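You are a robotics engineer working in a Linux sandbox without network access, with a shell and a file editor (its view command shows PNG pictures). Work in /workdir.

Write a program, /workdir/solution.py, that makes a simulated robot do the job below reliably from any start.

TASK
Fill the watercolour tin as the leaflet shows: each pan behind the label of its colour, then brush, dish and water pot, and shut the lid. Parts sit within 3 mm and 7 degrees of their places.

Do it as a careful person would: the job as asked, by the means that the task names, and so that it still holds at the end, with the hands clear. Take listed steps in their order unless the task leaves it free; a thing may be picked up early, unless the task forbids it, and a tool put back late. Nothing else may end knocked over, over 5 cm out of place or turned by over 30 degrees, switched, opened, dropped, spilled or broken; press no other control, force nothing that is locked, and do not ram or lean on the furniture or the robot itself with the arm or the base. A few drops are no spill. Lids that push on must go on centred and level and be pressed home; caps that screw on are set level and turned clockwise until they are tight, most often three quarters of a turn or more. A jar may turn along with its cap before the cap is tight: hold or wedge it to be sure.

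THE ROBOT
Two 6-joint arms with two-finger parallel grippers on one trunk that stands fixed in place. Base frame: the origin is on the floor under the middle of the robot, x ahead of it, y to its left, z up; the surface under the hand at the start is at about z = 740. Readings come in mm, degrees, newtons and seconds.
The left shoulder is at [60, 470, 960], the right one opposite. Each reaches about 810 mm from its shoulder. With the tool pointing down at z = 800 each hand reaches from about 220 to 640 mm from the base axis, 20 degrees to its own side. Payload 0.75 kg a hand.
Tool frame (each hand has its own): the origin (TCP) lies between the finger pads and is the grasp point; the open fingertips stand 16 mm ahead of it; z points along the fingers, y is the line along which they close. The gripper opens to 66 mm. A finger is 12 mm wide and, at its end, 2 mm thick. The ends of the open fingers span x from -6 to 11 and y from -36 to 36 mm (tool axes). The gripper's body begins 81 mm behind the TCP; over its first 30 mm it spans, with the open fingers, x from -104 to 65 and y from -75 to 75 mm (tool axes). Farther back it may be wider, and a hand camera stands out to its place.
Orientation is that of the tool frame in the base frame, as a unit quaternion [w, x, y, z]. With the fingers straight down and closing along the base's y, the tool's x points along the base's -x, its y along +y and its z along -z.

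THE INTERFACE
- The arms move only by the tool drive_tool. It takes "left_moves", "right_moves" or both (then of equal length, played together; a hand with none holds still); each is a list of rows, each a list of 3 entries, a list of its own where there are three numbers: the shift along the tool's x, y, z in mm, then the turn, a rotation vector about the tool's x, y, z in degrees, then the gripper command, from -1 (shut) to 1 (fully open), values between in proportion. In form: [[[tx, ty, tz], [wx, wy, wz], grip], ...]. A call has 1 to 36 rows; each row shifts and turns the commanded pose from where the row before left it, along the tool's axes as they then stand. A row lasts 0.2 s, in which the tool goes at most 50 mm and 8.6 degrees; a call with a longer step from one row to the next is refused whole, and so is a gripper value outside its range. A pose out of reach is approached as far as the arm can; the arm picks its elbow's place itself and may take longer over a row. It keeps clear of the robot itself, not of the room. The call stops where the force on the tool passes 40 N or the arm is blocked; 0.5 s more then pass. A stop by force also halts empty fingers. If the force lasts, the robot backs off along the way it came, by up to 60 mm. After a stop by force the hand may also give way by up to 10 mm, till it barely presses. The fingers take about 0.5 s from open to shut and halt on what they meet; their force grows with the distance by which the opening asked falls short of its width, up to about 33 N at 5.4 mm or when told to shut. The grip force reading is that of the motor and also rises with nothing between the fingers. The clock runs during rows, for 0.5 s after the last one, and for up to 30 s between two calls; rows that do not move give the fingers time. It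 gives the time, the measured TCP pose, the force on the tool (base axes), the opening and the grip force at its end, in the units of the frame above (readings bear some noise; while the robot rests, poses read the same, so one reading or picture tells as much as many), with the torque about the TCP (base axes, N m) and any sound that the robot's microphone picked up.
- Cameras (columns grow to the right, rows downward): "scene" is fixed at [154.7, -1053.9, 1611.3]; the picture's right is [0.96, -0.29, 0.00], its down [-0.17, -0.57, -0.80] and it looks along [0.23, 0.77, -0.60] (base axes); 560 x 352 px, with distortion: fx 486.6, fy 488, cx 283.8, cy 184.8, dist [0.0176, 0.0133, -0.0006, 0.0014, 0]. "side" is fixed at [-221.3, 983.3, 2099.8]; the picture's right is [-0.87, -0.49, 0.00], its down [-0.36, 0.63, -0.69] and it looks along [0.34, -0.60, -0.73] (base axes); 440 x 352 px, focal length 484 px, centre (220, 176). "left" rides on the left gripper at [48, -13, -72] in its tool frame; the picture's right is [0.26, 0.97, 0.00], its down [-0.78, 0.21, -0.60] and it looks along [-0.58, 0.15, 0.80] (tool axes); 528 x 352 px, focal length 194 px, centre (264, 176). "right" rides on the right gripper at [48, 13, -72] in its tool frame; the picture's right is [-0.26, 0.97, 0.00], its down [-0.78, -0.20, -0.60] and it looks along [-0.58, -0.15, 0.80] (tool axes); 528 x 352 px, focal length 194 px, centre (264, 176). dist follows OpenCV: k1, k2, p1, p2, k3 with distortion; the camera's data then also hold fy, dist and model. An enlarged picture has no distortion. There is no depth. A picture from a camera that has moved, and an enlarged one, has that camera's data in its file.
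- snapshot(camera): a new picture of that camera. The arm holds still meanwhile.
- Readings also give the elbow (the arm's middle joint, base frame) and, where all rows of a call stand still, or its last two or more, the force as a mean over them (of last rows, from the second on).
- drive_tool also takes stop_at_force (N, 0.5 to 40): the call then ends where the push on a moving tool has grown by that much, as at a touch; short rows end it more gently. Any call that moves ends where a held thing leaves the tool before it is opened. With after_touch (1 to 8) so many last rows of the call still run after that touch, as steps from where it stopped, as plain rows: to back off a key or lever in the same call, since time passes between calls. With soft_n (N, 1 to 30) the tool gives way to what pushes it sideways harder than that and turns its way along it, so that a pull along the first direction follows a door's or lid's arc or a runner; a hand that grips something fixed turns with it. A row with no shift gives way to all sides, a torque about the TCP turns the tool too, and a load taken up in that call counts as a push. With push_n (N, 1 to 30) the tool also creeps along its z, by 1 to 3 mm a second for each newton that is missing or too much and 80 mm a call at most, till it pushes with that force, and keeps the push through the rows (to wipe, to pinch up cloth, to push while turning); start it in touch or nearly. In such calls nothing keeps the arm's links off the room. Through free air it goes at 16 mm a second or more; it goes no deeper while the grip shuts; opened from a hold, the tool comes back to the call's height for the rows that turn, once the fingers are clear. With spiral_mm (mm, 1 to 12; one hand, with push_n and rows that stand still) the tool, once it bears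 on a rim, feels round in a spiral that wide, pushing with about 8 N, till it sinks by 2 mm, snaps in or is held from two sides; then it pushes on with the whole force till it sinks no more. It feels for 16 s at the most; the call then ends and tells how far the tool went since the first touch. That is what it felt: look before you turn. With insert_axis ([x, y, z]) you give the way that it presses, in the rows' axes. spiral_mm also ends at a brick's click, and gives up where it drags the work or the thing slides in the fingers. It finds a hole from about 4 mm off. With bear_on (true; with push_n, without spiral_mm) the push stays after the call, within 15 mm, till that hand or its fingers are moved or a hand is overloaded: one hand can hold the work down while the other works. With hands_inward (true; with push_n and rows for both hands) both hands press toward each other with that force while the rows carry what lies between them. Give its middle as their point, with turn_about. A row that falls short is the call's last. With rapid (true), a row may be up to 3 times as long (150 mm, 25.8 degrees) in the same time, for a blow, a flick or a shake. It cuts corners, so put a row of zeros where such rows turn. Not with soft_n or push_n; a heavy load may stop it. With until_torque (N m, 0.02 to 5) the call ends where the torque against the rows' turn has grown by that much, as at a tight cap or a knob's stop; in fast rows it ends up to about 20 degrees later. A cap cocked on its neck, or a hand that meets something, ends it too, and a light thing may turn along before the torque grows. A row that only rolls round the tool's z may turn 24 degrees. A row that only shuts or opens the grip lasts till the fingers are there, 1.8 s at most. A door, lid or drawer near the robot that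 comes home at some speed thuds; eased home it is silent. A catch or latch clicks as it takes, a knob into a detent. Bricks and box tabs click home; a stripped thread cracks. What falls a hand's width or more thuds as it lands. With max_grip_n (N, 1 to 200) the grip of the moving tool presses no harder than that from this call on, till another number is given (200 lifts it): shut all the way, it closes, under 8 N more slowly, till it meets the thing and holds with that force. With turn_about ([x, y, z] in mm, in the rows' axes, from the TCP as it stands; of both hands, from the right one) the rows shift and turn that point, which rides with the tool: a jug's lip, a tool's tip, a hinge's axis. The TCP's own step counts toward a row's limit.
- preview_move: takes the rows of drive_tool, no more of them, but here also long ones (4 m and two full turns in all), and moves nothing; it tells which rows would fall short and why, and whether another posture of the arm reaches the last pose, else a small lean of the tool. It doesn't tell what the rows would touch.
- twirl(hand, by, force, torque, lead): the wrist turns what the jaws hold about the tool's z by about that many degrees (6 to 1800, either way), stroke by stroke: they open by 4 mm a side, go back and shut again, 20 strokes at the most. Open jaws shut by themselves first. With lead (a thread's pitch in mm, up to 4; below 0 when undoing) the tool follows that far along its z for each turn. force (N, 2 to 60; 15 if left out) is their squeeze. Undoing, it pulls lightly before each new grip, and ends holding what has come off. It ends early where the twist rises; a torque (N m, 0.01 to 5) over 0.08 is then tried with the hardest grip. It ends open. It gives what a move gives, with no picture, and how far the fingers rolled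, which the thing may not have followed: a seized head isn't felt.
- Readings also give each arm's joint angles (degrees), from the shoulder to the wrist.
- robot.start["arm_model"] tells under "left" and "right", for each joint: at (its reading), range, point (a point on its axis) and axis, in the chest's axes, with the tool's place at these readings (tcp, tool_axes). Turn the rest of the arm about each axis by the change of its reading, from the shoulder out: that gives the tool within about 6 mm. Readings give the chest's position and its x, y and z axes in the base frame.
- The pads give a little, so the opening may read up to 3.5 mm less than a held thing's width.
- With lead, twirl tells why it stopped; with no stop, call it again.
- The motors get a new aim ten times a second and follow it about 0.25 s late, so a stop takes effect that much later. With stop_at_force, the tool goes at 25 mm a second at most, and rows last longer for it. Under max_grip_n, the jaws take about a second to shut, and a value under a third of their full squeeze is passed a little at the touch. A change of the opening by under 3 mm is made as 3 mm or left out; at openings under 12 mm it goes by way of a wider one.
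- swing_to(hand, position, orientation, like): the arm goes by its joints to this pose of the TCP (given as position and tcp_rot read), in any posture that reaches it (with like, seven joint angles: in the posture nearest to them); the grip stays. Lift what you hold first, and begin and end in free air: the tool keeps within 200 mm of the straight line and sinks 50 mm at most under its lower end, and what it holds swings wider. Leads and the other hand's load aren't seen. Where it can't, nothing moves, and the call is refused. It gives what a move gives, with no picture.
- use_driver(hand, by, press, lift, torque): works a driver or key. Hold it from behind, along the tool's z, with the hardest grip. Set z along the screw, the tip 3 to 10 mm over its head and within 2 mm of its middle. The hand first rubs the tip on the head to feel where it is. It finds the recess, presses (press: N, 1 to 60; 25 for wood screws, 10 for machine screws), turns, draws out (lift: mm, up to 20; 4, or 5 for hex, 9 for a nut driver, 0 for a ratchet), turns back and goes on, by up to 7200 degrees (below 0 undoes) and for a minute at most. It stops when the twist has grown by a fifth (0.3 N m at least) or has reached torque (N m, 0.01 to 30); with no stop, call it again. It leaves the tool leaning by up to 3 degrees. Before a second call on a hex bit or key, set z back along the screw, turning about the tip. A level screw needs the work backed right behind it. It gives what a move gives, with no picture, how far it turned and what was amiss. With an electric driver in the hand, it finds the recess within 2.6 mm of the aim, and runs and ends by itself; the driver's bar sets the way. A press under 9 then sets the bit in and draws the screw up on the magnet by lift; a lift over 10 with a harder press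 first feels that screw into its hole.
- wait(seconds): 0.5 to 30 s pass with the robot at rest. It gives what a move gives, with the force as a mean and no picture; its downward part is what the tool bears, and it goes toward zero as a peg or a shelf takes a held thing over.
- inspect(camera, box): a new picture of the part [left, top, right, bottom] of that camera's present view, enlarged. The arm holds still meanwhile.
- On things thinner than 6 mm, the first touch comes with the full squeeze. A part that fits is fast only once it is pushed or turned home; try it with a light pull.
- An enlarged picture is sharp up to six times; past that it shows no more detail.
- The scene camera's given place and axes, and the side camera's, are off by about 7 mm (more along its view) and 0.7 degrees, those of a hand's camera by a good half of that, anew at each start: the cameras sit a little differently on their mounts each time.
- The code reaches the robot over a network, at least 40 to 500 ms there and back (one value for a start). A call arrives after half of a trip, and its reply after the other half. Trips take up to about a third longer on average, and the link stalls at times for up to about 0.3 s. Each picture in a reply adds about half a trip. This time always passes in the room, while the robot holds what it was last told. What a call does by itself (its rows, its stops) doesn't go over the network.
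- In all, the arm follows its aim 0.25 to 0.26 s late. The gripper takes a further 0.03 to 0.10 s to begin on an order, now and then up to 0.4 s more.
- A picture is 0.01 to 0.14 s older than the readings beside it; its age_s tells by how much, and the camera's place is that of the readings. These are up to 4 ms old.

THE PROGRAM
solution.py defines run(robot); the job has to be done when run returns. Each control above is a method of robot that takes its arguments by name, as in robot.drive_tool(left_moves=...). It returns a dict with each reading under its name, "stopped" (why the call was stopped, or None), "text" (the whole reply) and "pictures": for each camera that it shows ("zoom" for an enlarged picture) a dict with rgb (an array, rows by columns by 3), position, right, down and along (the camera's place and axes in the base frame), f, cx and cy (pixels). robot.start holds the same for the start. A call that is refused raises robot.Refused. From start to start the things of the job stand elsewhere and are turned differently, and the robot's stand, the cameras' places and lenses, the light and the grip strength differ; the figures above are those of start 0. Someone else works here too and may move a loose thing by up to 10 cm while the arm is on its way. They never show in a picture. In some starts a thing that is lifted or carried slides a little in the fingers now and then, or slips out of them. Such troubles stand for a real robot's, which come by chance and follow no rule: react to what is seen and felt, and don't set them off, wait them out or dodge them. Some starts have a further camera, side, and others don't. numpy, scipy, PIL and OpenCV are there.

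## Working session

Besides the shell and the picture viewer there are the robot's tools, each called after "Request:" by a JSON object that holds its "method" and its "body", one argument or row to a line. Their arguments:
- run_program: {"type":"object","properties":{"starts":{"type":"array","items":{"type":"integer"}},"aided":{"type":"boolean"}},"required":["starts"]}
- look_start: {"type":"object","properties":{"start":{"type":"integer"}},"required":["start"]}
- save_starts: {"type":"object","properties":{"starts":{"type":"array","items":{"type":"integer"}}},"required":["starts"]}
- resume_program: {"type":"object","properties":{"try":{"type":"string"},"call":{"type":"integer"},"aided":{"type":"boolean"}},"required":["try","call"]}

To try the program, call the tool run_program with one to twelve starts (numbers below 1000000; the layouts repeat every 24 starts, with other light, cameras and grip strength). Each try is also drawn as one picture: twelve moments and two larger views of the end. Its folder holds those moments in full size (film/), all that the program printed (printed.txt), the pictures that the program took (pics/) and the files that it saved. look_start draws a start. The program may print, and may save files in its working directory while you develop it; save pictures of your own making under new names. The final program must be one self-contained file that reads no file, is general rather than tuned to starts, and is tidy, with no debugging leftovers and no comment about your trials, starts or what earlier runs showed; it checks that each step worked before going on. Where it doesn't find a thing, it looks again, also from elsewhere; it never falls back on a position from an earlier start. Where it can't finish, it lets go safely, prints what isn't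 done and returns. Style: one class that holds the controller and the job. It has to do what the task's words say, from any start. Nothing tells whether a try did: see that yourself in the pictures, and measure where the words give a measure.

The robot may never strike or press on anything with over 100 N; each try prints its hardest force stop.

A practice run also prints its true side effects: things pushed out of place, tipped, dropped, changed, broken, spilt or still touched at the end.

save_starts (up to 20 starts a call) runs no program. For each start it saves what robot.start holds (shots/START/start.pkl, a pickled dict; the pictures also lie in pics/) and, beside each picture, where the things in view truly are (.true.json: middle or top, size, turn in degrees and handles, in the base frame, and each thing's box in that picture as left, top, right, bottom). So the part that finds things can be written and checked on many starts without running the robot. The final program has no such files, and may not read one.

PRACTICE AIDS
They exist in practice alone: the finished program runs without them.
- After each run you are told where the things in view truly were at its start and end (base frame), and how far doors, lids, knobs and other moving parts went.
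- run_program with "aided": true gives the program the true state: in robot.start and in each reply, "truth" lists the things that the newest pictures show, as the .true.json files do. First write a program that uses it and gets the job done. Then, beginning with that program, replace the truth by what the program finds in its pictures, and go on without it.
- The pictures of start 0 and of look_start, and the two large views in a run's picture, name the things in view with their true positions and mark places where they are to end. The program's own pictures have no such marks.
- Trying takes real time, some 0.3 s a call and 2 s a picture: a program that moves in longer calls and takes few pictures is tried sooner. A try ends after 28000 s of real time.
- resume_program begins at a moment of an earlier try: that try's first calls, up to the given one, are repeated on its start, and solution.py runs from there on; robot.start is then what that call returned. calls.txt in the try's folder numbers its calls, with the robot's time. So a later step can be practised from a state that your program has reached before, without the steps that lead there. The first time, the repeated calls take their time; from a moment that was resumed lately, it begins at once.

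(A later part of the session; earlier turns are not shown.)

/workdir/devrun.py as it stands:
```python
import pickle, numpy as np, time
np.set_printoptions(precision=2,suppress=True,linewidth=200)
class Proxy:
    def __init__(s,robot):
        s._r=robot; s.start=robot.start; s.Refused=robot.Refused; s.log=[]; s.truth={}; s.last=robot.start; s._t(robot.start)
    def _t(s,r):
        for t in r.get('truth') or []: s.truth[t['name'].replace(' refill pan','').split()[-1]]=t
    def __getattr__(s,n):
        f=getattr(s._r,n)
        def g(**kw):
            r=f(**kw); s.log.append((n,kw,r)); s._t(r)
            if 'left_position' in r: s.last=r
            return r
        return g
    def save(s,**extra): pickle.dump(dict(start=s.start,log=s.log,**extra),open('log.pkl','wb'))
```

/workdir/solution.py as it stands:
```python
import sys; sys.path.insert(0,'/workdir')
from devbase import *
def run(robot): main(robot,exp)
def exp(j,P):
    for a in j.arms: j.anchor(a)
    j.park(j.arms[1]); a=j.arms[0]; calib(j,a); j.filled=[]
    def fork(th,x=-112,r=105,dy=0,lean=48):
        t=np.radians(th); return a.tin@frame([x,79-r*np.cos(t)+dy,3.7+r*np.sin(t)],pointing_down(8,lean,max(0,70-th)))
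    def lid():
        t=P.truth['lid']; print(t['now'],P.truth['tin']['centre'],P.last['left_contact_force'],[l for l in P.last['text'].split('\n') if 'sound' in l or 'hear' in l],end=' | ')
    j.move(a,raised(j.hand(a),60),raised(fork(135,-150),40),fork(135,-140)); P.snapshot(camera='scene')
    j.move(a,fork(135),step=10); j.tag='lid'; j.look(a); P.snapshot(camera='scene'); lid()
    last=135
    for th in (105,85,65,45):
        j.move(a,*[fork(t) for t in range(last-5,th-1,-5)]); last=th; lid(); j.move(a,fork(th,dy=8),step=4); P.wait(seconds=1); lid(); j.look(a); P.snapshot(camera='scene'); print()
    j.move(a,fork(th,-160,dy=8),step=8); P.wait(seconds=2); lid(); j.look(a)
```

```bash
cd /workdir; ls; wc -l job.py devbase.py devrun.py solution.py; cat job.py
```

```text
__pycache__
an1.py
an2.py
an3.py
brush.py
cams.py
dev
devbase.py
devrun.py
dry.py
fing0.py
fing1.py
fing2.py
job.py
ld.py
lib.py
model0.py
model1.py
mont.py
pan0.py
pan1.py
pics
reach.py
runs
scale.py
shots
show.py
solution.py
start0
tab.py
tin0.py
tindata.pkl
top.py
vis.py
  439 job.py
   63 devbase.py
   15 devrun.py
   16 solution.py
  533 total
from types import SimpleNamespace

import cv2
import numpy as np
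from numpy.linalg import inv, norm
from scipy.optimize import least_squares, linear_sum_assignment
from scipy.spatial.transform import Rotation


def turn(vector):
    return Rotation.from_rotvec(np.radians(vector)).as_matrix()


def turn_of(matrix):
    return np.degrees(Rotation.from_matrix(matrix[:3, :3]).as_rotvec())


def frame(place=(0, 0, 0), rotation=None):
    pose = np.eye(4)
    pose[:3, 3] = place
    if rotation is not None:
        pose[:3, :3] = rotation
    return pose


def level(place, yaw):
    return frame(place, turn([0, 0, yaw]))


def yaw_of(pose):
    return np.degrees(np.arctan2(pose[1, 0], pose[0, 0]))


def raised(pose, height):
    return frame([0, 0, height]) @ pose


def carry(pose, points):
    return np.asarray(points, float) @ pose[:3, :3].T + pose[:3, 3]


def gap(a, b):
    return norm(a[:3, 3] - b[:3, 3]), norm(turn_of(inv(a) @ b))


def blend(a, b, share):
    return frame(a[:3, 3] + share * (b[:3, 3] - a[:3, 3]), a[:3, :3] @ turn(share * turn_of(inv(a) @ b)))


def between(a, b, step, angle=8.):
    count = int(max(np.array(gap(a, b)) / [step, angle])) + 1
    return [blend(a, b, (k + 1) / count) for k in range(count)]


def pointing_down(yaw, lean=0, roll=0):
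    return turn([0, 0, yaw]) @ turn([roll, 0, 0]) @ np.diag([-1., 1, -1]) @ turn([0, -lean, 0])


def line(a, b, bright, count, margin=.1):
    a, b = np.array(a, float), np.array(b, float)
    points = a + np.linspace(margin, 1 - margin, count)[:, None] * (b - a)
    return np.hstack([points, np.tile(np.r_[(b - a) / norm(b - a), bright], (count, 1))])


def rectangle(x, y, length, width, out, counts=(10, 6), margin=.12):
    a, b = length / 2, width / 2
    return np.vstack([edge for s in (-1, 1) for edge in (
        line([x - a, y + s * b, 0], [x + a, y + s * b, 0], [0, s * out, 0], counts[0], margin),
        line([x + s * a, y - b, 0], [x + s * a, y + b, 0], [s * out, 0, 0], counts[1], 1.4 * margin))])


def circle(x, y, radius, count=36):
    a = np.arange(count) * 2 * np.pi / count
    c, s, zero = np.cos(a), np.sin(a), 0 * a
    return np.c_[x + radius * c, y + radius * s, zero, -s, c, zero, c, s, zero]


def rim(length, width, wall):
    return np.vstack([rectangle(0, 0, length, width, -1, (20, 12)),
                      rectangle(0, 0, length - 2 * wall, width - 2 * wall, 1, (20, 12))])


def corners(length, width, top, bottom):
    return np.array([[x * length / 2, y * width / 2, z] for x in (-1, 1) for y in (-1, 1) for z in (top, bottom)])


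def sample(image, pixels):
    flat = (pixels.reshape(-1, 2) - .5).astype('f4')
    padded = np.concatenate([flat, np.zeros((-len(flat) % 4096, 2), 'f4')]).reshape(-1, 4096, 2)
    values = cv2.remap(image, padded, None, cv2.INTER_LINEAR, borderValue=(np.nan,) * 4)
    return values.reshape((-1,) + image.shape[2:])[:len(flat)].reshape(pixels.shape[:-1] + image.shape[2:])


def chroma(rgb):
    log = np.log(np.asarray(rgb, 'f4') + 15)
    return np.stack([log[..., 0] - log[..., 1], log[..., 2] - (log[..., 0] + log[..., 1]) / 2], -1)


TABLE, BOARD, INSERT = 740., 749., 750.3
TIPS = frame([3.9, 0, 14.4])
JOINTS = [0, 1, 3, 4, 5, 6]
COLOURS = dict(blue=(45, 80, 185), teal=(35, 150, 150), green=(55, 135, 50), brown=(110, 65, 45),
               white=(225, 225, 230), yellow=(235, 200, 45), orange=(235, 115, 50), red=(205, 50, 65),
               pink=(240, 120, 185), purple=(115, 60, 160))
WELLS = {name: ((i % 5 - 2) * 50.9, (-1.8, -46.8)[i // 5]) for i, name in enumerate(COLOURS)}
SLOTS = dict(WELLS, brush=(-60.1, 51.8), dish=(42.1, 51.8), pot=(99.2, 51.8))
TIN_EDGES = np.vstack([rectangle(x, y, 48.2, 29.2, 1) for x, y in WELLS.values()]
                      + [rectangle(x, y - 22.57, 45.7, 10.87, 1, (10, 2), .2)
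                         for name, (x, y) in WELLS.items() if name != 'white']
                      + [rectangle(*SLOTS['brush'], 122.6, 12.9, 1, (20, 3), .15),
                         rectangle(*SLOTS['dish'], 45.2, 35.3, 1, margin=.2), circle(*SLOTS['pot'], 16.5)])
TIN_PAINT = np.array(
    [[x + dx, y - 22.57 + dy, 0, *COLOURS[name]] for name, (x, y) in WELLS.items()
     for dx in (-19, -14, 14, 19) for dy in (-3, 3)]
    + [[x + dx, y + dy, 0, 200, 200, 200] for x, y in WELLS.values()
       for dx, dy in ((-14, -15.5), (14, -15.5), (25.4, -22.5), (25.4, 0))]
    + [[x, y, 0, 200, 200, 200] for x in range(-120, 121, 20) for y in (20, 30, 72)], float)


def pot_edges(eye):
    edges = circle(0, 0, 16, 96)
    edges[edges[:, 6:8] @ eye[:2] > 16, 2] = -5
    return edges


def brush_edges(eye):
    around = np.arctan2(eye[1], eye[2] + 6)
    edges = []
    for s in (-1, 1):
        out = np.array([0, s * np.cos(around), -s * np.sin(around)])
        edges.append(line(5.2 * out + [-60, 0, -6], 5.7 * out + [36, 0, -6], out, 48, .04))
    a = around + np.linspace(-.9, .9, 14)
    c, s, zero = np.cos(a), np.sin(a), 0 * a
    for x, radius, bright in ((35.7, 4.6, 1), (-59.5, 4.8, -1)):
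        edges.append(np.c_[zero + x, radius * s, radius * c - 6, zero, c, -s, zero + bright, zero, zero])
    return np.vstack(edges)


PAN = SimpleNamespace(size=(47, 28, 14), edges=lambda eye: rim(47.35, 28.2, 1.22))
DISH = SimpleNamespace(size=(44, 34.4, 15), edges=lambda eye: rim(44.3, 34.5, 2.45))
POT = SimpleNamespace(size=(32, 32, 19), edges=pot_edges)
BRUSH = SimpleNamespace(size=(120, 12, 12), edges=brush_edges)


class Trouble(Exception):
    """A step did not work out."""


class Job:
    def __init__(self, robot):
        self.robot = robot
        self.random = np.random.default_rng(0)
        self.arms = [self.make_arm(name, side) for name, side in (('left', 1), ('right', -1))]
        self.tin = None

    # Arms

    def make_arm(self, name, side):
        start = self.robot.start
        model, chest = start['arm_model'][name], np.array(start['chest position'])
        axes = np.array(model['axis'])[JOINTS]
        arm = SimpleNamespace(
            name=name, side=side, axes=axes / norm(axes, axis=1)[:, None],
            points=np.array(model['point'])[JOINTS] + chest, zero=np.array(model['at'])[JOINTS],
            limits=np.array(model['range'])[JOINTS],
            home=frame(model['tcp'] + chest, Rotation.from_matrix(np.array(model['tool_axes']).T).as_matrix()),
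            offset=np.zeros(6), sightings=[], grip=1., holds=None,
            lag=np.array([[.1, 1., .85, .12, .2, .2], [-.1, -.3, -.15, -.12, -.2, -.2]]))
        self.read(arm, start)
        arm.mount = arm.eye = inv(arm.tool @ TIPS) @ self.camera_pose(start['pictures'][name])
        return arm

    def forward(self, arm, joints):
        pose, columns = np.eye(4), []
        for axis, point, spin in zip(arm.axes, arm.points, turn(arm.axes * (joints - arm.zero)[:, None])):
            columns.append((pose[:3, :3] @ axis, carry(pose, point)))
            pose = pose @ frame(point - spin @ point, spin)
        pose = pose @ arm.home
        axes, points = np.array(columns).transpose(1, 0, 2)
        return pose, np.vstack([np.radians(np.cross(axes, pose[:3, 3] - points)).T, axes.T])

    def inverse(self, arm, tool, joints):
        for _ in range(40):
            pose, jacobian = self.forward(arm, joints)
            error = np.r_[tool[:3, 3] - pose[:3, 3], turn_of(tool @ inv(pose))]
            if norm(error) < .003:
                return joints
            step = np.linalg.solve(jacobian.T @ jacobian + 1e-3 * np.eye(6), jacobian.T @ error)
            joints = joints + step * min(1, 20 / np.abs(step).max())
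        raise Trouble('a pose is out of reach')

    def hand(self, arm, joints=None):
        return self.forward(arm, (arm.joints if joints is None else joints) + arm.offset)[0] @ TIPS

    def read(self, arm, reply):
        arm.tool = frame(reply[arm.name + '_position'],
                         Rotation.from_quat(np.roll(reply[arm.name + '_tcp_rot'], -1)).as_matrix())
        arm.joints = self.inverse(arm, arm.tool, np.array(reply[arm.name + '_joint angles'])[JOINTS])
        arm.opening = reply[arm.name + '_opening']

    def anchor(self, arm):
        quaternion = np.roll(Rotation.from_matrix(arm.tool[:3, :3]).as_quat(), 1)
        arm.command = arm.tool
        self.read(arm, self.robot.swing_to(hand=arm.name, position=arm.tool[:3, 3].tolist(),
                                           orientation=quaternion.tolist(),
                                           like=np.insert(arm.joints, 2, 0).tolist()))

    def drive(self, arm, commands, rest=0, **options):
        rows = []
        for command in commands:
            for pose in between(arm.command, command, 49, 8.5):
                step = inv(arm.command) @ pose
                rows.append([step[:3, 3].tolist(), turn_of(step).tolist(), arm.grip])
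                arm.command = pose
        rows += [[[0, 0, 0], [0, 0, 0], arm.grip]] * rest
        for first in range(0, len(rows), 36):
            reply = self.robot.drive_tool(**{arm.name + '_moves': rows[first:first + 36]}, **options)
            self.read(arm, reply)
            if reply['stopped']:
                arm.command = arm.tool
                raise Trouble('the %s arm was stopped: %s' % (arm.name, reply['stopped']))

    def aim(self, arm, joints, way):
        wrist = carry(self.forward(arm, joints)[0], [0, 0, -200]) - arm.points[1]
        backward, forward = arm.lag + np.outer([.0029, .0013], [0, norm(wrist[:2]), 0, 0, 0, 0])
        return self.forward(arm, joints - (backward + forward) / 2 - way * (forward - backward) / 2)[0]

    def move(self, arm, *goals, step=35.):
        pose, joints, commands = self.hand(arm), arm.joints, []
        for goal in goals:
            for pose in between(pose, goal, step):
                wanted = self.inverse(arm, pose @ inv(TIPS), joints + arm.offset) - arm.offset
                way, joints = np.clip((wanted - joints) / .2, -1, 1), wanted
                commands.append(self.aim(arm, joints, way))
        self.drive(arm, commands + [commands[-1], self.aim(arm, joints, 0)])

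    def ease(self, arm, goal, learn=.3):
        joints = self.inverse(arm, goal @ inv(TIPS), arm.joints + arm.offset) - arm.offset
        way = np.clip((joints - arm.joints) / .04, -1, 1)
        start, end = arm.command, self.aim(arm, joints, way)
        count = 7 + int(gap(start, end)[0] / 15)
        shares = 1 - (1 - np.arange(1, count + 2).clip(0, count) / count) ** 2.5
        self.drive(arm, [blend(start, end, s) for s in shares] + [self.aim(arm, joints, 0)])
        moved = np.flatnonzero(np.abs(way) == 1)
        arm.lag[(way[moved] > 0).astype(int), moved] += learn * (arm.joints - joints)[moved].clip(-.6, .6)
        return (self.hand(arm) - goal)[:3, 3]

    def set_opening(self, arm, opening):
        arm.grip = float(np.clip(opening / 33 - 1, -1, 1))
        self.drive(arm, [], 3)

    # Pictures

    @staticmethod
    def camera_pose(picture):
        axes = np.c_[picture['right'], picture['down'], picture['along']]
        return frame(picture['position'], Rotation.from_matrix(axes).as_matrix())

    def look(self, arm, target=None, zoom=2.):
        if target is None:
            picture = self.robot.snapshot(camera=arm.name)['pictures'][arm.name]
        else:
            whole = self.robot.start['pictures'][arm.name]
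            size = np.array(whole['rgb'].shape[1::-1])
            point = carry(inv(self.hand(arm) @ arm.eye), target)
            middle = point[:2] / point[2] * whole['f'] + size / 2
            corner = np.clip(middle - size / zoom / 2, 0, size - size / zoom)
            box = np.r_[corner, corner + size / zoom].round().astype(int).tolist()
            picture = self.robot.inspect(camera=arm.name, box=box)['pictures']['zoom']
        hand = self.hand(arm)
        return SimpleNamespace(rgb=picture['rgb'], f=picture['f'], centre=np.array([picture['cx'], picture['cy']]),
                               joints=arm.joints, hand=hand, camera=hand @ arm.eye, opening=arm.opening)

    @staticmethod
    def project(view, poses, points):
        poses = inv(view.camera) @ poses
        seen = np.asarray(points, float) @ np.swapaxes(poses[..., :3, :3], -1, -2) + poses[..., None, :3, 3]
        return seen[..., :2] / np.maximum(seen[..., 2:], 1) * view.f + view.centre

    def hidden(self, view, solids=(), holding=False):
        solids, y = list(solids), view.opening / 2
        for s in (-1, 1):
            if not holding or s * carry(inv(view.hand), view.camera[:3, 3])[1] > y:
                solids.append((view.hand, [[x, s * (y + out), z] for x, out, z in (
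                    (5, 0, 0), (-5, 0, 0), (5, 2, 0), (14, 23, -45), (14, 0, -45), (-24, 0, -50), (-24, 60, -50),
                    (5, 60, -40))]))
        mask = np.zeros(view.rgb.shape[:2], 'u1')
        for pose, points in solids:
            outline = cv2.convexHull(self.project(view, pose, points).clip(-9999, 9999).astype('i4'))
            cv2.fillConvexPoly(mask, outline, 1)
        return mask > 0

    @staticmethod
    def tone(view, pick=np.min):
        return cv2.GaussianBlur(pick(view.rgb, 2).astype('f4'), (0, 0), .7)

    def in_sight(self, view, mask, pose, edges):
        return edges[sample(mask.astype('f4'), self.project(view, pose, edges[:, :3])) == 0]

    def find_edges(self, view, image, pose, edges, reach):
        at, ahead, aside = (self.project(view, pose, edges[:, :3] + .1 * d) for d in (0, edges[:, 3:6], edges[:, 6:]))
        along = (ahead - at) / (norm(ahead - at, axis=1)[:, None] + 1e-9)
        normal = along[:, ::-1] * [-1, 1]
        normal *= np.sign(((aside - at) * normal).sum(1))[:, None]
        steps = np.arange(-reach - 1.5, reach + 1.6, .5)
        across = at[:, None] + steps[:, None] * normal[:, None]
        profile = sum(sample(image, across + k * along[:, None]) for k in (-1.5, -.5, .5, 1.5)) / 4
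        seen = np.isfinite(profile).all(1)
        profile = np.nan_to_num(profile)
        rise = profile[:, 4:] - profile[:, :-4]
        contrast = (rise / ((profile[:, 4:] + profile[:, :-4]) / 2 + 10))[:, 1:-1]
        peak = (rise[:, 1:-1] >= rise[:, :-2]) & (rise[:, 1:-1] > rise[:, 2:]) & (contrast > .035)
        score = peak * np.sqrt(contrast.clip(0, .35)) * np.exp(-.5 * (steps[3:-3] / reach) ** 2)
        best, rows = score.argmax(1), np.arange(len(edges))
        a, b, c = (rise[rows, best + k] for k in range(3))
        shift = steps[best + 3] + .25 * (a - c) / np.minimum(a - 2 * b + c, -1e-6)
        return at + shift[:, None] * normal, normal, seen & (score[rows, best] > 0), seen

    def fit(self, view, image, pose, edges, reaches, spread):
        def shifted(x):
            return pose @ frame(x[3:], turn(x[:3]))

        def misses(x):
            return np.r_[((self.project(view, shifted(x), edges[found, :3]) - at[found]) * normal[found]).sum(1),
                         x / spread]

        x = np.zeros(6)
        for reach in reaches:
            at, normal, found, seen = self.find_edges(view, image, shifted(x), edges, reach)
            x = least_squares(misses, x, loss='cauchy', f_scale=max(reach / 5, .4), max_nfev=8).x
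        hits = int((np.abs(misses(x)[:-6]) < 1).sum())
        return shifted(x), hits, hits / max(seen.sum(), 1)

    def contrast(self, view, image, poses, edges, width):
        bright, dark = (sample(image, self.project(view, poses, edges[:, :3] + s * width * edges[:, 6:]))
                        for s in (1, -1))
        return np.nan_to_num(np.log((bright + 10) / (dark + 10)).clip(-.4, .4)).mean(1)

    def search(self, score, pose, spread, count=3000):
        def poses(xs):
            shifts = np.tile(np.eye(4), (len(xs), 1, 1))
            shifts[:, :3, :3], shifts[:, :3, 3] = turn(xs[:, :3]), xs[:, 3:]
            return pose @ shifts

        xs = self.random.normal(size=(count, 6)) * spread
        xs[0] = 0
        for k in range(9):
            scores = score(poses(xs))
            best = xs[np.argsort(-scores)[:25]]
            noise = self.random.normal(size=(400, 6)) * np.minimum(spread, [4, 4, 4, 10, 10, 10]) * .5 * .72 ** k
            xs = np.vstack([best, best[self.random.integers(0, 25, 400)] + noise])
        return poses(best[:1])[0], scores.max()

    def calibrate_eye(self, arm, spread):
        view = self.look(arm, self.hand(arm)[:3, 3], 2.2)
        image, y = self.tone(view, pick=np.max), arm.opening / 2 - .26
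        edges = np.vstack([edge for s in (-1, 1) for edge in (
            line([4.94, s * y, 0], [-4.94, s * y, 0], [0, -.7 * s, .7], 14),
            line([4.94, s * (y + 2), 0], [7.7, s * (y + 8.1), -14], [1, 0, .3], 14),
            line([-4.94, s * y, 0], [-9.84, s * (y + 1.33), -14], [-.5, -.85 * s, 0], 14))])
        pose, _ = self.search(lambda poses: self.contrast(view, image, poses, edges[::2], 1.2), view.hand,
                              np.array([0, 0, 0, spread, spread, spread]), 20000)
        pose, hits, _ = self.fit(view, image, pose, edges, (6, 4, 3, 2), np.array([.2, .2, .2, 25, 25, 25]))
        if hits > 55:
            arm.eye = inv(pose) @ view.camera
        return hits

    # The tin

    def paint_match(self, view, image, poses):
        seen = sample(image, self.project(view, poses, TIN_PAINT[:, :3]))
        valid, wanted = np.isfinite(seen[..., :1]), chroma(TIN_PAINT[:, 3:])
        count = valid.sum(1, keepdims=True) + 1e-3
        seen = np.nan_to_num(seen)
        a = (seen - seen.sum(1, keepdims=True) / count) * valid
        b = (wanted - (wanted * valid).sum(1, keepdims=True) / count) * valid
        match = (a * b).sum((1, 2)) / np.sqrt((a * a).sum((1, 2)) * (b * b).sum((1, 2)) + 9)
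        return match * (count[:, 0, 0] / len(wanted)) ** .1

    def see_tin(self, arm, view, guess, spread, solids=(), count=3000):
        mask = self.hidden(view, solids)
        colours = chroma(cv2.GaussianBlur(view.rgb, (0, 0), 1))
        colours[mask] = np.nan
        below = carry(inv(guess), view.camera[:3, 3] + view.camera[:3, 2] * 60) * [1, 0, 0] + [0, -40, 0]
        pivot = frame(below.clip(-100, 100))
        pose, match = self.search(lambda poses: self.paint_match(view, colours, poses @ inv(pivot)),
                                  guess @ pivot, np.array(spread, float), count)
        pose = pose @ inv(pivot)
        edges = self.in_sight(view, cv2.dilate(mask.astype('u1'), np.ones((7, 7))), pose, TIN_EDGES)
        pose, hits, share = self.fit(view, self.tone(view), pose, edges, (8, 5, 3, 2), np.full(6, 25.))
        return pose, match, hits, share

    def calibrate_joints(self, arm):
        def misses(x):
            tin, out = level([x[6], x[7], INSERT + x[9]], x[8]), [x[:6] / 3.5, [x[9] / .5]]
            for joints, seen in arm.sightings:
                pose = self.forward(arm, joints + x[:6])[0] @ TIPS
                error = inv(tin) @ pose @ seen
                out += [error[:3, 3] / 1., turn_of(error) / .3, (pose - self.forward(arm, joints)[0] @ TIPS)[:3, 3] / 12]
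            return np.concatenate(out)

        joints, seen = arm.sightings[-1]
        tin = self.hand(arm, joints) @ seen
        result = least_squares(misses, np.r_[arm.offset, tin[:2, 3], yaw_of(tin), 0], loss='soft_l1')
        arm.offset = result.x[:6]
        arm.tin = level([*result.x[6:8], INSERT], result.x[8])
        return result

    def reaches(self, arm, pose, limit=585.):
        if not 300 < norm(carry(pose @ inv(TIPS), [0, 0, -200]) - arm.points[1]) < limit:
            return False
        towards = pose[:3, 3] - arm.points[1]
        waist = -arm.side * np.degrees(np.arctan2(towards[1], towards[0]))
        seed = np.array([waist, 25, 70, 0, 75, (arm.side * yaw_of(pose) + waist) % 360 - 180])
        try:
            joints = self.inverse(arm, pose @ inv(TIPS), seed) - arm.offset
        except Trouble:
            return False
        return joints[2] > 32 and (joints > arm.limits[:, 0] + 8).all() and (joints < arm.limits[:, 1] - 8).all()

    def viewpoint(self, arm, target, distance, yaw, least=0):
        sight = arm.eye[:3, :3] @ [0, -.55, 1]
        axis = np.cross(target - arm.points[1], [0, 0, 1])
        for lean in range(least, 50, 3):
            rotation = turn(lean * axis / norm(axis)) @ pointing_down(yaw)
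            pose = frame(target - rotation @ (arm.eye[:3, 3] + distance * sight / norm(sight)), rotation)
            if self.reaches(arm, pose, 575):
                return pose
        raise Trouble('no place to look from')

    def park(self, arm):
        self.move(arm, frame([330, 450 * arm.side, 960], pointing_down(0)))

    def see_part(self, view, kind, guess, spread, solids=(), holding=False, count=6000):
        image, mask, spread = self.tone(view), self.hidden(view, solids, holding), np.array(spread, float)
        edges = kind.edges(carry(inv(guess), view.camera[:3, 3]))
        masked = np.where(mask, np.nan, image)
        pose, _ = self.search(lambda poses: self.contrast(view, masked, poses, edges[::2], .6), guess, spread, count)
        return self.fit(view, image, pose, self.in_sight(view, mask, pose, edges), (4, 3, 2), spread / 2)
```

```bash
cd /workdir; cat devbase.py devrun.py solution.py ld.py show.py; ls runs; ls runs/016_start3 runs/016_start3/film
```

```text
from job import *
from devrun import *
import traceback,sys
class Dev(Job):
    def ease(s,arm,g,*a,**k):
        q=arm.joints.copy(); e=super().ease(arm,g,*a,**k); s.moves.append((arm.name,q,arm.joints.copy(),g,e,arm.lag.copy(),len(s.robot.log))); return e
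    def look(s,arm,*a,**k):
        v=super().look(arm,*a,**k); v.arm=arm.name; v.truth=dict(s.robot.truth); v.tag=s.tag; v.read=arm.joints.copy(); v.call=len(s.robot.log); s.views.append(v); return v
def main(robot,exp):
    P=Proxy(robot); j=Dev(P); j.moves=[]; j.views=[]; j.tag=''
    try: exp(j,P)
    except Exception: traceback.print_exc(file=sys.stdout)
    P.save(moves=j.moves,views=j.views,arms=j.arms)
def tr(P,n):
    t=P.truth[n]; tin=P.truth['tin']; T=level(tin['centre'][:2]+[0],tin['yaw'])
    return f"{n}: {t['centre']} yaw {t['yaw']} tilt {t['tilt']} intin {carry(inv(T),t['centre'])} dyaw {(t['yaw']-tin['yaw']+90)%180-90}"
def calib(j,a):
    j.move(a,j.viewpoint(a,np.array([410,0,INSERT]),330,0))
    j.tag='eye'; j.calibrate_eye(a,7)
    j.tag='tin'; v=j.look(a)
    T,m,h,s=j.see_tin(a,v,level([450,-30,INSERT],-92),[2,2,14,70,45,4],count=40000)
    a.sightings.append((v.joints,inv(v.hand)@T)); j.calibrate_joints(a)
    for x,y,d,yaw,lean in((-60*a.side,-20,200,-90*a.side,0),(-10*a.side,-20,160,-90*a.side,28),(-60*a.side,-30,170,-45*a.side,0)):
        tg=carry(a.tin,[x,y,0]); j.move(a,j.viewpoint(a,tg,d,yaw,lean)); v=j.look(a)
        T,m,h,s=j.see_tin(a,v,a.tin,[2,2,3,10,10,6])
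        a.sightings.append((v.joints,inv(v.hand)@T)); r=j.calibrate_joints(a)
    print(a.name,r.x)
def rel(A,B): D=inv(A)@B; return f'{D[:3,3]} {turn_of(D)}'
def pickplace(j,P,a,name,kind,slot,lean,off=(0,0),deep=8,enter=6.5,roll=0):
    t=P.truth[name]; tin=P.truth['tin']
    yaw=tin['yaw'] if kind is POT else t['yaw']-90 if kind is BRUSH else t['yaw']
    part=a.tin@inv(level(tin['centre'][:2]+[INSERT],tin['yaw']))@level(t['centre'][:2]+[766 if kind is BRUSH else BOARD+kind.size[2]],yaw)
    if np.cos(np.radians(yaw_of(part)+90))<0: part=part@level([0,0,0],180)
    G=frame([-3*(kind is BRUSH),0,-deep+5*np.sin(np.radians(lean))],pointing_down(90-90*a.side,lean))
    a.grip=(kind.size[1]+14)/33-1
    j.move(a,raised(j.hand(a),max(0,830-j.hand(a)[2,3])),raised(part@G,70),raised(part@G,45))
    j.tag='pre '+name; v=j.look(a,part[:3,3],2.5 if kind is not BRUSH else 1.5); p2,h,s=j.see_part(v,kind,part,[.01,.01,4*(kind is not POT)+.01,7,7,2]); print(name,'seen',h,round(s,2),rel(part,p2),p2[2,3].round(2)); part=p2; v.fit=part; v.kind=name
    print(' ease',j.ease(a,raised(part@G,14)))
    z=2 if kind is not BRUSH else 1.5
    v=j.look(a,part[:3,3],z); p2,h,s=j.see_part(v,kind,part,[.01,.01,1*(kind is not POT)+.01,1.5,1.5,1]); print(' seen',h,round(s,2),rel(part,p2),p2[2,3].round(2)); part=p2; v.fit=part; v.kind=name
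    print(' ease',j.ease(a,part@G))
    hold=inv(j.hand(a))@part
    j.set_opening(a,0); print(' opening',a.opening,'moved',rel(part,j.hand(a)@hold))
    j.move(a,raised(j.hand(a),35),step=15)
    j.tag='held '+name; v=j.look(a,j.hand(a)[:3,3],z); p2,h,s=j.see_part(v,kind,v.hand@hold,[.3,1.5,1*(kind is not POT)+.01,1.5,1.5,1],holding=True); print(' held',h,round(s,2),rel(v.hand@hold,p2),a.opening); hold=inv(v.hand)@p2; v.fit=p2; v.kind=name
    if roll: hold=hold@frame([0,0,-6],turn([roll,0,0]))@frame([0,0,6])
    def goal(h): return a.tin@frame([slot[0]+off[0],slot[1]+off[1],kind.size[2]+h])@inv(hold)
    j.move(a,raised(j.hand(a),10),goal(35),goal(25))
    for hh in (10,):
        print(' ease',j.ease(a,goal(hh)))
        j.tag='over '+name; v=j.look(a,j.hand(a)[:3,3],1.5)
        p2,h,s=j.see_part(v,kind,v.hand@hold,[.3,1,.5*(kind is not POT)+.01,1,.5,1],holding=True); print(' held',h,round(s,2),rel(v.hand@hold,p2)); v.fit=p2; v.kind=name
        sol=[(p2,corners(*kind.size[:2],0,-kind.size[2]))]+[(a.tin@frame([*xy,0]),corners(47,28,8,0)) for xy in j.filled]
        T,m,h,s=j.see_tin(a,v,a.tin,[.5,.5,1,3,3,2],sol); print(' tin',round(m,2),h,round(s,2),rel(a.tin,T)); v.tin=T
        a.tin=T; hold=inv(v.hand)@p2
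    print(' ease',j.ease(a,goal(2.5)))
    j.ease(a,goal(-enter),0); print(' down',rel(a.tin@frame([*slot,kind.size[2]]),j.hand(a)@hold))
    j.tag='in '+name; v=j.look(a,j.hand(a)[:3,3],1.5); print(' ',tr(P,name))
    p2,h,s=j.see_part(v,kind,v.hand@hold,[.3,1,.5*(kind is not POT)+.01,1,.5,1],holding=True); T,m,h2,s2=j.see_tin(a,v,a.tin,[.5,.5,1,3,3,2],[(p2,sol[0][1])]+sol[1:]); print(' in',h,round(s,2),h2,rel(T@frame([*slot,kind.size[2]]),p2)); v.fit=p2; v.tin=T; v.kind=name
    j.set_opening(a,kind.size[1]+8); j.move(a,raised(j.hand(a),40),step=15)
    j.tag='after '+name; v=j.look(a,carry(a.tin,[*slot,5]),1.5); print(' ',tr(P,name))
    p2,h,s=j.see_part(v,kind,a.tin@frame([*slot,kind.size[2]-5]),[2,2,2,2,2,2]); T,m,h2,s2=j.see_tin(a,v,a.tin,[.5,.5,1,3,3,2],[(p2,corners(*kind.size[:2],0,-7))]+sol[1:]); print(' after',h,round(s,2),h2,rel(T@frame([*slot,kind.size[2]]),p2)); v.fit=p2; v.tin=T; v.kind=name
    if kind is PAN: j.filled.append(slot)
import pickle, numpy as np, time
np.set_printoptions(precision=2,suppress=True,linewidth=200)
class Proxy:
    def __init__(s,robot):
        s._r=robot; s.start=robot.start; s.Refused=robot.Refused; s.log=[]; s.truth={}; s.last=robot.start; s._t(robot.start)
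    def _t(s,r):
        for t in r.get('truth') or []: s.truth[t['name'].replace(' refill pan','').split()[-1]]=t
    def __getattr__(s,n):
        f=getattr(s._r,n)
        def g(**kw):
            r=f(**kw); s.log.append((n,kw,r)); s._t(r)
            if 'left_position' in r: s.last=r
            return r
        return g
    def save(s,**extra): pickle.dump(dict(start=s.start,log=s.log,**extra),open('log.pkl','wb'))
import sys; sys.path.insert(0,'/workdir')
from devbase import *
def run(robot): main(robot,exp)
def exp(j,P):
    for a in j.arms: j.anchor(a)
    j.park(j.arms[1]); a=j.arms[0]; calib(j,a); j.filled=[]
    def fork(th,x=-112,r=105,dy=0,lean=48):
        t=np.radians(th); return a.tin@frame([x,79-r*np.cos(t)+dy,3.7+r*np.sin(t)],pointing_down(8,lean,max(0,70-th)))
    def lid():
        t=P.truth['lid']; print(t['now'],P.truth['tin']['centre'],P.last['left_contact_force'],[l for l in P.last['text'].split('\n') if 'sound' in l or 'hear' in l],end=' | ')
    j.move(a,raised(j.hand(a),60),raised(fork(135,-150),40),fork(135,-140)); P.snapshot(camera='scene')
    j.move(a,fork(135),step=10); j.tag='lid'; j.look(a); P.snapshot(camera='scene'); lid()
    last=135
    for th in (105,85,65,45):
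        j.move(a,*[fork(t) for t in range(last-5,th-1,-5)]); last=th; lid(); j.move(a,fork(th,dy=8),step=4); P.wait(seconds=1); lid(); j.look(a); P.snapshot(camera='scene'); print()
    j.move(a,fork(th,-160,dy=8),step=8); P.wait(seconds=2); lid(); j.look(a)
from job import *
import pickle,sys,glob
from mont import mont
np.set_printoptions(precision=2,suppress=True,linewidth=200)
def load(run):
    L=pickle.load(open(glob.glob(f'/workdir/runs/{run}*/log.pkl')[0],'rb'))
    class R: start=L['start']
    return L,Job(R)
def draw(j,v,T,E,k=1,col=(0,255,255),im=None):
    if im is None: im=cv2.resize(v.rgb[...,::-1],None,fx=k,fy=k,interpolation=cv2.INTER_CUBIC)
    for u in j.project(v,T,E[:,:3])*k:
        if np.abs(u).max()<5000: cv2.circle(im,(int(u[0]),int(u[1])),0 if k==1 else 1,col,-1)
    return im
from ld import *
def show(L,j,idx,cols=3,out='pics/m.png'):
    ims=[]
    for i in idx:
        v=L['views'][i]; im=v.rgb[...,::-1].copy()
        if hasattr(v,'fit'): draw(j,v,v.fit,dict(brush=BRUSH,dish=DISH,pot=POT).get(v.kind,PAN).edges(carry(inv(v.fit),v.camera[:3,3]))[::2],im=im)
        if hasattr(v,'tin'): draw(j,v,v.tin,TIN_EDGES,im=im,col=(0,0,255))
        cv2.putText(im,f'{i} {v.tag}',(4,14),0,.5,(0,255,255)); ims.append(im)
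    mont(ims,out,cols)
002_start1
003_start0
004_start1
005_start0
006_start0
007_start0
008_start0
009_start0
010_start0
010_start13
011_start0
012_start0
013_start0
014_start0
015_start9
016_start3
runs/016_start3:
calls.txt
film
film.png
log.pkl
pics
printed.txt
solution.py

runs/016_start3/film:
00_0s.png
01_6s.png
02_19s.png
03_23s.png
04_26s.png
05_32s.png
06_38s.png
07_44s.png
08_44s.png
09_49s.png
10_55s.png
11_56s.png
```

View /workdir/runs/016_start3/film.png

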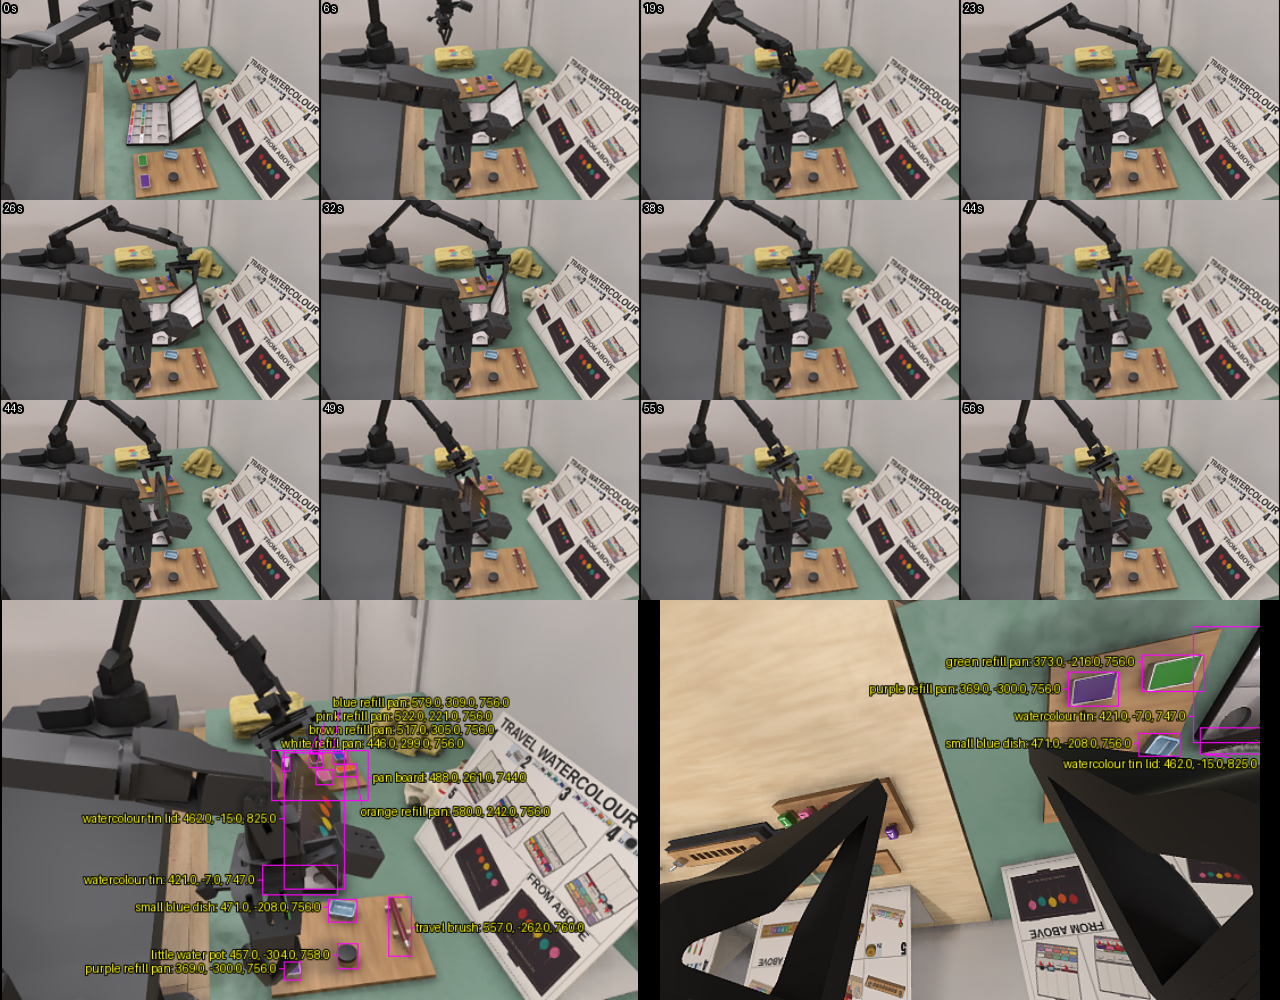

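```bash
cd /workdir; cat runs/016_start3/printed.txt; ls runs/016_start3/pics; cat mont.py; cat shots/3/pics/000_scene.true.json | head -c 5000
```

```text
left [ -0.2    0.29  -0.41   0.64  -2.09   1.11 433.79  -4.55 -99.68   0.02]
134.9 [423.0, -7.0, 747.0] [2.5, 0.4, -0.4] [] | 110.5 [422.0, -7.0, 747.0] [9.3, -2.6, -1.6] [] | 110.4 [422.0, -7.0, 747.0] [-1.4, 0.1, 0.1] [] | 
93.4 [422.0, -7.0, 747.0] [1.1, -0.5, -0.8] [] | 93.3 [422.0, -7.0, 747.0] [3.0, -0.8, 0.6] [] | 
71.4 [422.0, -7.0, 747.0] [2.7, -0.3, -1.6] [] | 71.3 [422.0, -7.0, 747.0] [-3.6, 1.4, -0.9] [] | 
53.0 [421.0, -7.0, 747.0] [3.8, -2.2, -0.1] [] | 52.9 [421.0, -7.0, 747.0] [0.3, -0.7, 0.3] [] | 
52.9 [421.0, -7.0, 747.0] [-1.5, 1.4, -0.7] [] | 000_left.json
000_left.png
000_right.json
000_right.png
000_scene.json
000_scene.png
000_side.json
000_side.png
006_zoom.json
006_zoom.png
007_left.json
007_left.png
010_left.json
010_left.png
012_left.json
012_left.png
015_left.json
015_left.png
017_scene.json
017_scene.png
019_left.json
019_left.png
020_scene.json
020_scene.png
025_left.json
025_left.png
026_scene.json
026_scene.png
031_left.json
031_left.png
032_scene.json
032_scene.png
037_left.json
037_left.png
038_scene.json
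038_scene.png
043_left.json
043_left.png
044_scene.json
044_scene.png
048_left.json
048_left.png
import sys,cv2,numpy as np
def mont(files,out,cols=2,scale=1.0,rot=()):
    ims=[]
    for i,f in enumerate(files):
        im=cv2.imread(f) if isinstance(f,str) else f
        if i in rot: im=im[::-1,::-1].copy()
        if scale!=1: im=cv2.resize(im,None,fx=scale,fy=scale,interpolation=cv2.INTER_CUBIC if scale>1 else cv2.INTER_AREA)
        if isinstance(f,str): cv2.putText(im,f.split('/')[-1][:-4],(3,12),0,0.4,(0,255,255),1)
        ims.append(im)
    h=max(i.shape[0] for i in ims); w=max(i.shape[1] for i in ims)
    rows=(len(ims)+cols-1)//cols
    M=np.zeros((rows*h,cols*w,3),np.uint8)
    for k,im in enumerate(ims): M[k//cols*h:k//cols*h+im.shape[0],k%cols*w:k%cols*w+im.shape[1]]=im
    cv2.imwrite(out,M)
if __name__=='__main__':
    mont(sys.argv[4:],sys.argv[1],int(sys.argv[2]),float(sys.argv[3]))
{"time_s": 0.0, "things": [{"name": "watercolour tin", "centre": [425.0, -3.0, 747.0], "size": [262.0, 158.0, 14.0], "yaw": -100.0, "tilt": 0, "foot_top_z": [740.0, 754.0], "box": [220, 180, 297, 257]}, {"name": "teal refill pan", "centre": [393.0, 298.0, 756.0], "size": [47.0, 28.0, 14.0], "yaw": -87.0, "tilt": 0, "foot_top_z": [749.0, 763.0], "box": [227, 140, 239, 153]}, {"name": "red refill pan", "centre": [398.0, 214.0, 756.0], "size": [47.0, 28.0, 14.0], "yaw": -87.0, "tilt": 0, "foot_top_z": [749.0, 763.0], "box": [231, 155, 244, 170]}, {"name": "white refill pan", "centre": [446.0, 299.0, 756.0], "size": [47.0, 28.0, 14.0], "yaw": 98.0, "tilt": 0, "foot_top_z": [749.0, 763.0], "box": [244, 138, 259, 151]}, {"name": "yellow refill pan", "centre": [460.0, 218.0, 756.0], "size": [47.0, 28.0, 14.0], "yaw": -87.0, "tilt": 0, "foot_top_z": [749.0, 763.0], "box": [254, 152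, 268, 166]}, {"name": "brown refill pan", "centre": [517.0, 305.0, 756.0], "size": [47.0, 28.0, 14.0], "yaw": -87.0, "tilt": 0, "foot_top_z": [749.0, 763.0], "box": [270, 134, 282, 147]}, {"name": "pink refill pan", "centre": [522.0, 221.0, 756.0], "size": [47.0, 28.0, 14.0], "yaw": -87.0, "tilt": 0, "foot_top_z": [749.0, 763.0], "box": [276, 149, 291, 163]}, {"name": "blue refill pan", "centre": [579.0, 309.0, 756.0], "size": [47.0, 28.0, 14.0], "yaw": -87.0, "tilt": 0, "foot_top_z": [749.0, 763.0], "box": [291, 132, 304, 144]}, {"name": "orange refill pan", "centre": [580.0, 242.0, 756.0], "size": [47.0, 28.0, 14.0], "yaw": 10.0, "tilt": 0, "foot_top_z": [749.0, 763.0], "box": [293, 144, 312, 155]}, {"name": "green refill pan", "centre": [373.0, -216.0, 756.0], "size": [47.0, 28.0, 14.0], "yaw": -93.0, "tilt": 0, "foot_top_z": [749.0, 763.0], "box": [241, 272, 258, 297]}, {"name": "purple refill pan", "centre": [369.0, -300.0, 756.0], "size": [47.0, 28.0, 14.0], "yaw": -93.0, "tilt": 0, "foot_top_z": [749.0, 763.0], "box": [244, 307, 263, 334]}, {"name": "travel brush", "centre": [557.0, -262.0, 760.0], "size": [12.0, 12.0, 120.0], "yaw": -2.0, "tilt": 90, "foot_top_z": [754.0, 766.0], "box": [340, 261, 360, 313]}, {"name": "small blue dish", "centre": [471.0, -208.0, 756.0], "size": [44.0, 34.0, 15.0], "yaw": 155.0, "tilt": 0, "foot_top_z": [749.0, 764.0], "box": [287, 263, 312, 283]}, {"name": "little water pot", "centre": [457.0, -304.0, 758.0], "size": [32.0, 32.0, 19.0], "yaw": -93.0, "tilt": 0, "foot_top_z": [749.0, 768.0], "box": [295, 302, 313, 324]}, {"name": "pan board", "centre": [488.0, 261.0, 744.0], "size": [175.0, 250.0, 9.0], "yaw": -87.0, "tilt": 0, "foot_top_z": [740.0, 749.0], "box": [219, 132, 319, 178]}, {"name": "watercolour tin lid", "centre": [569.0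, -30.0, 802.0], "handles": [[622.0, -39.0, 865.0]], "moves": "turns", "axis": [0.18, 0.98, 0.0], "pivot": [504.0, -18.0, 754.0], "now": 135.0, "shut_open": [0.0, 135.0], "box": [294, 140, 362, 255]}]}
```

```bash
cd /workdir; python mont.py pics/m.png 4 0.72 $(for i in $(seq 0 19); do echo shots/$i/pics/000_scene.png; done); cat tab.py; cat reach.py
```

```text
import json,glob,pickle
for s in range(20):
    T={}
    for f in glob.glob(f'shots/{s}/pics/*.true.json'):
        for t in json.load(open(f))['things']: T[t['name']]=t
    st=pickle.load(open(f'shots/{s}/start.pkl','rb'))
    print('---',s,list(st['pictures']),st['left_position'],st['right_position'], st['chest position'])
    print('; '.join(f"{n.replace(' refill pan','')} {t['centre'][0]:.0f},{t['centre'][1]:.0f},{t['centre'][2]:.0f} y{t.get('yaw',t.get('now'))} {t.get('size') if ('tin' in n or 'board' in n or 'teal' in n) else ''}" for n,t in sorted(T.items())))
from lib import *
import json,glob
NAMES='blue teal green brown white yellow orange red pink purple'.split()
SH={'left':np.array([60,470,960.]),'right':np.array([60,-470,960.])}
def dist(h,p,yaw,t):
    R=down(yaw,t); return np.linalg.norm(np.array(p)-R[:,2]*214-SH[h])
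LIM=588
for s in range(20):
    T={}
    for f in glob.glob(f'shots/{s}/pics/*.true.json'):
        for t in json.load(open(f))['things']: T[t['name']]=t
    tin=T['watercolour tin']; Tt=T_(rv([0,0,tin['yaw']]),tin['centre']); o=[]
    items=[(n,T[n+' refill pan'],[(i%5-2)*50.5,(-1.8,-46.4)[i//5],12]) for i,n in enumerate(NAMES)]+[('brush',dict(T['travel brush'],yaw=T['travel brush']['yaw']-90),[-59.6,51.4,8]),('dish',T['small blue dish'],[41.8,51.4,12]),('pot',T['little water pot'],[98.4,51.4,14])]
    for n,t,w in items:
        W=(Tt@np.r_[w,1])[:3]; best={}
        for h in SH:
            ys=[tin['yaw']+k for k in((0,180) if n not in('dish','pot') else (0,90,180,270))]
            ok=lambda tl,P,Y:min(dist(h,P,y,-tl) for y in Y)<LIM
            pk=[t['yaw']+k for k in((0,180) if n not in('dish','pot') else (0,90,180,270))]
            pl=[tl for tl in range(0,50,5) if ok(tl,W,ys)]; d=[tl for tl in pl if ok(tl,t['centre'],pk)]
            best[h]=(min(d,default=99),min(pl,default=99))
        d=min(best.items(),key=lambda b:b[1][0]); r=min(best.items(),key=lambda b:b[1][1])
        o.append(f"{n[:3]}:{d[0][0]}{d[1][0]}" if d[1][0]<=35 else f"{n[:3]}:*{r[0][0].upper()}{r[1][1]}")
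    print(s,' '.join(o))
```

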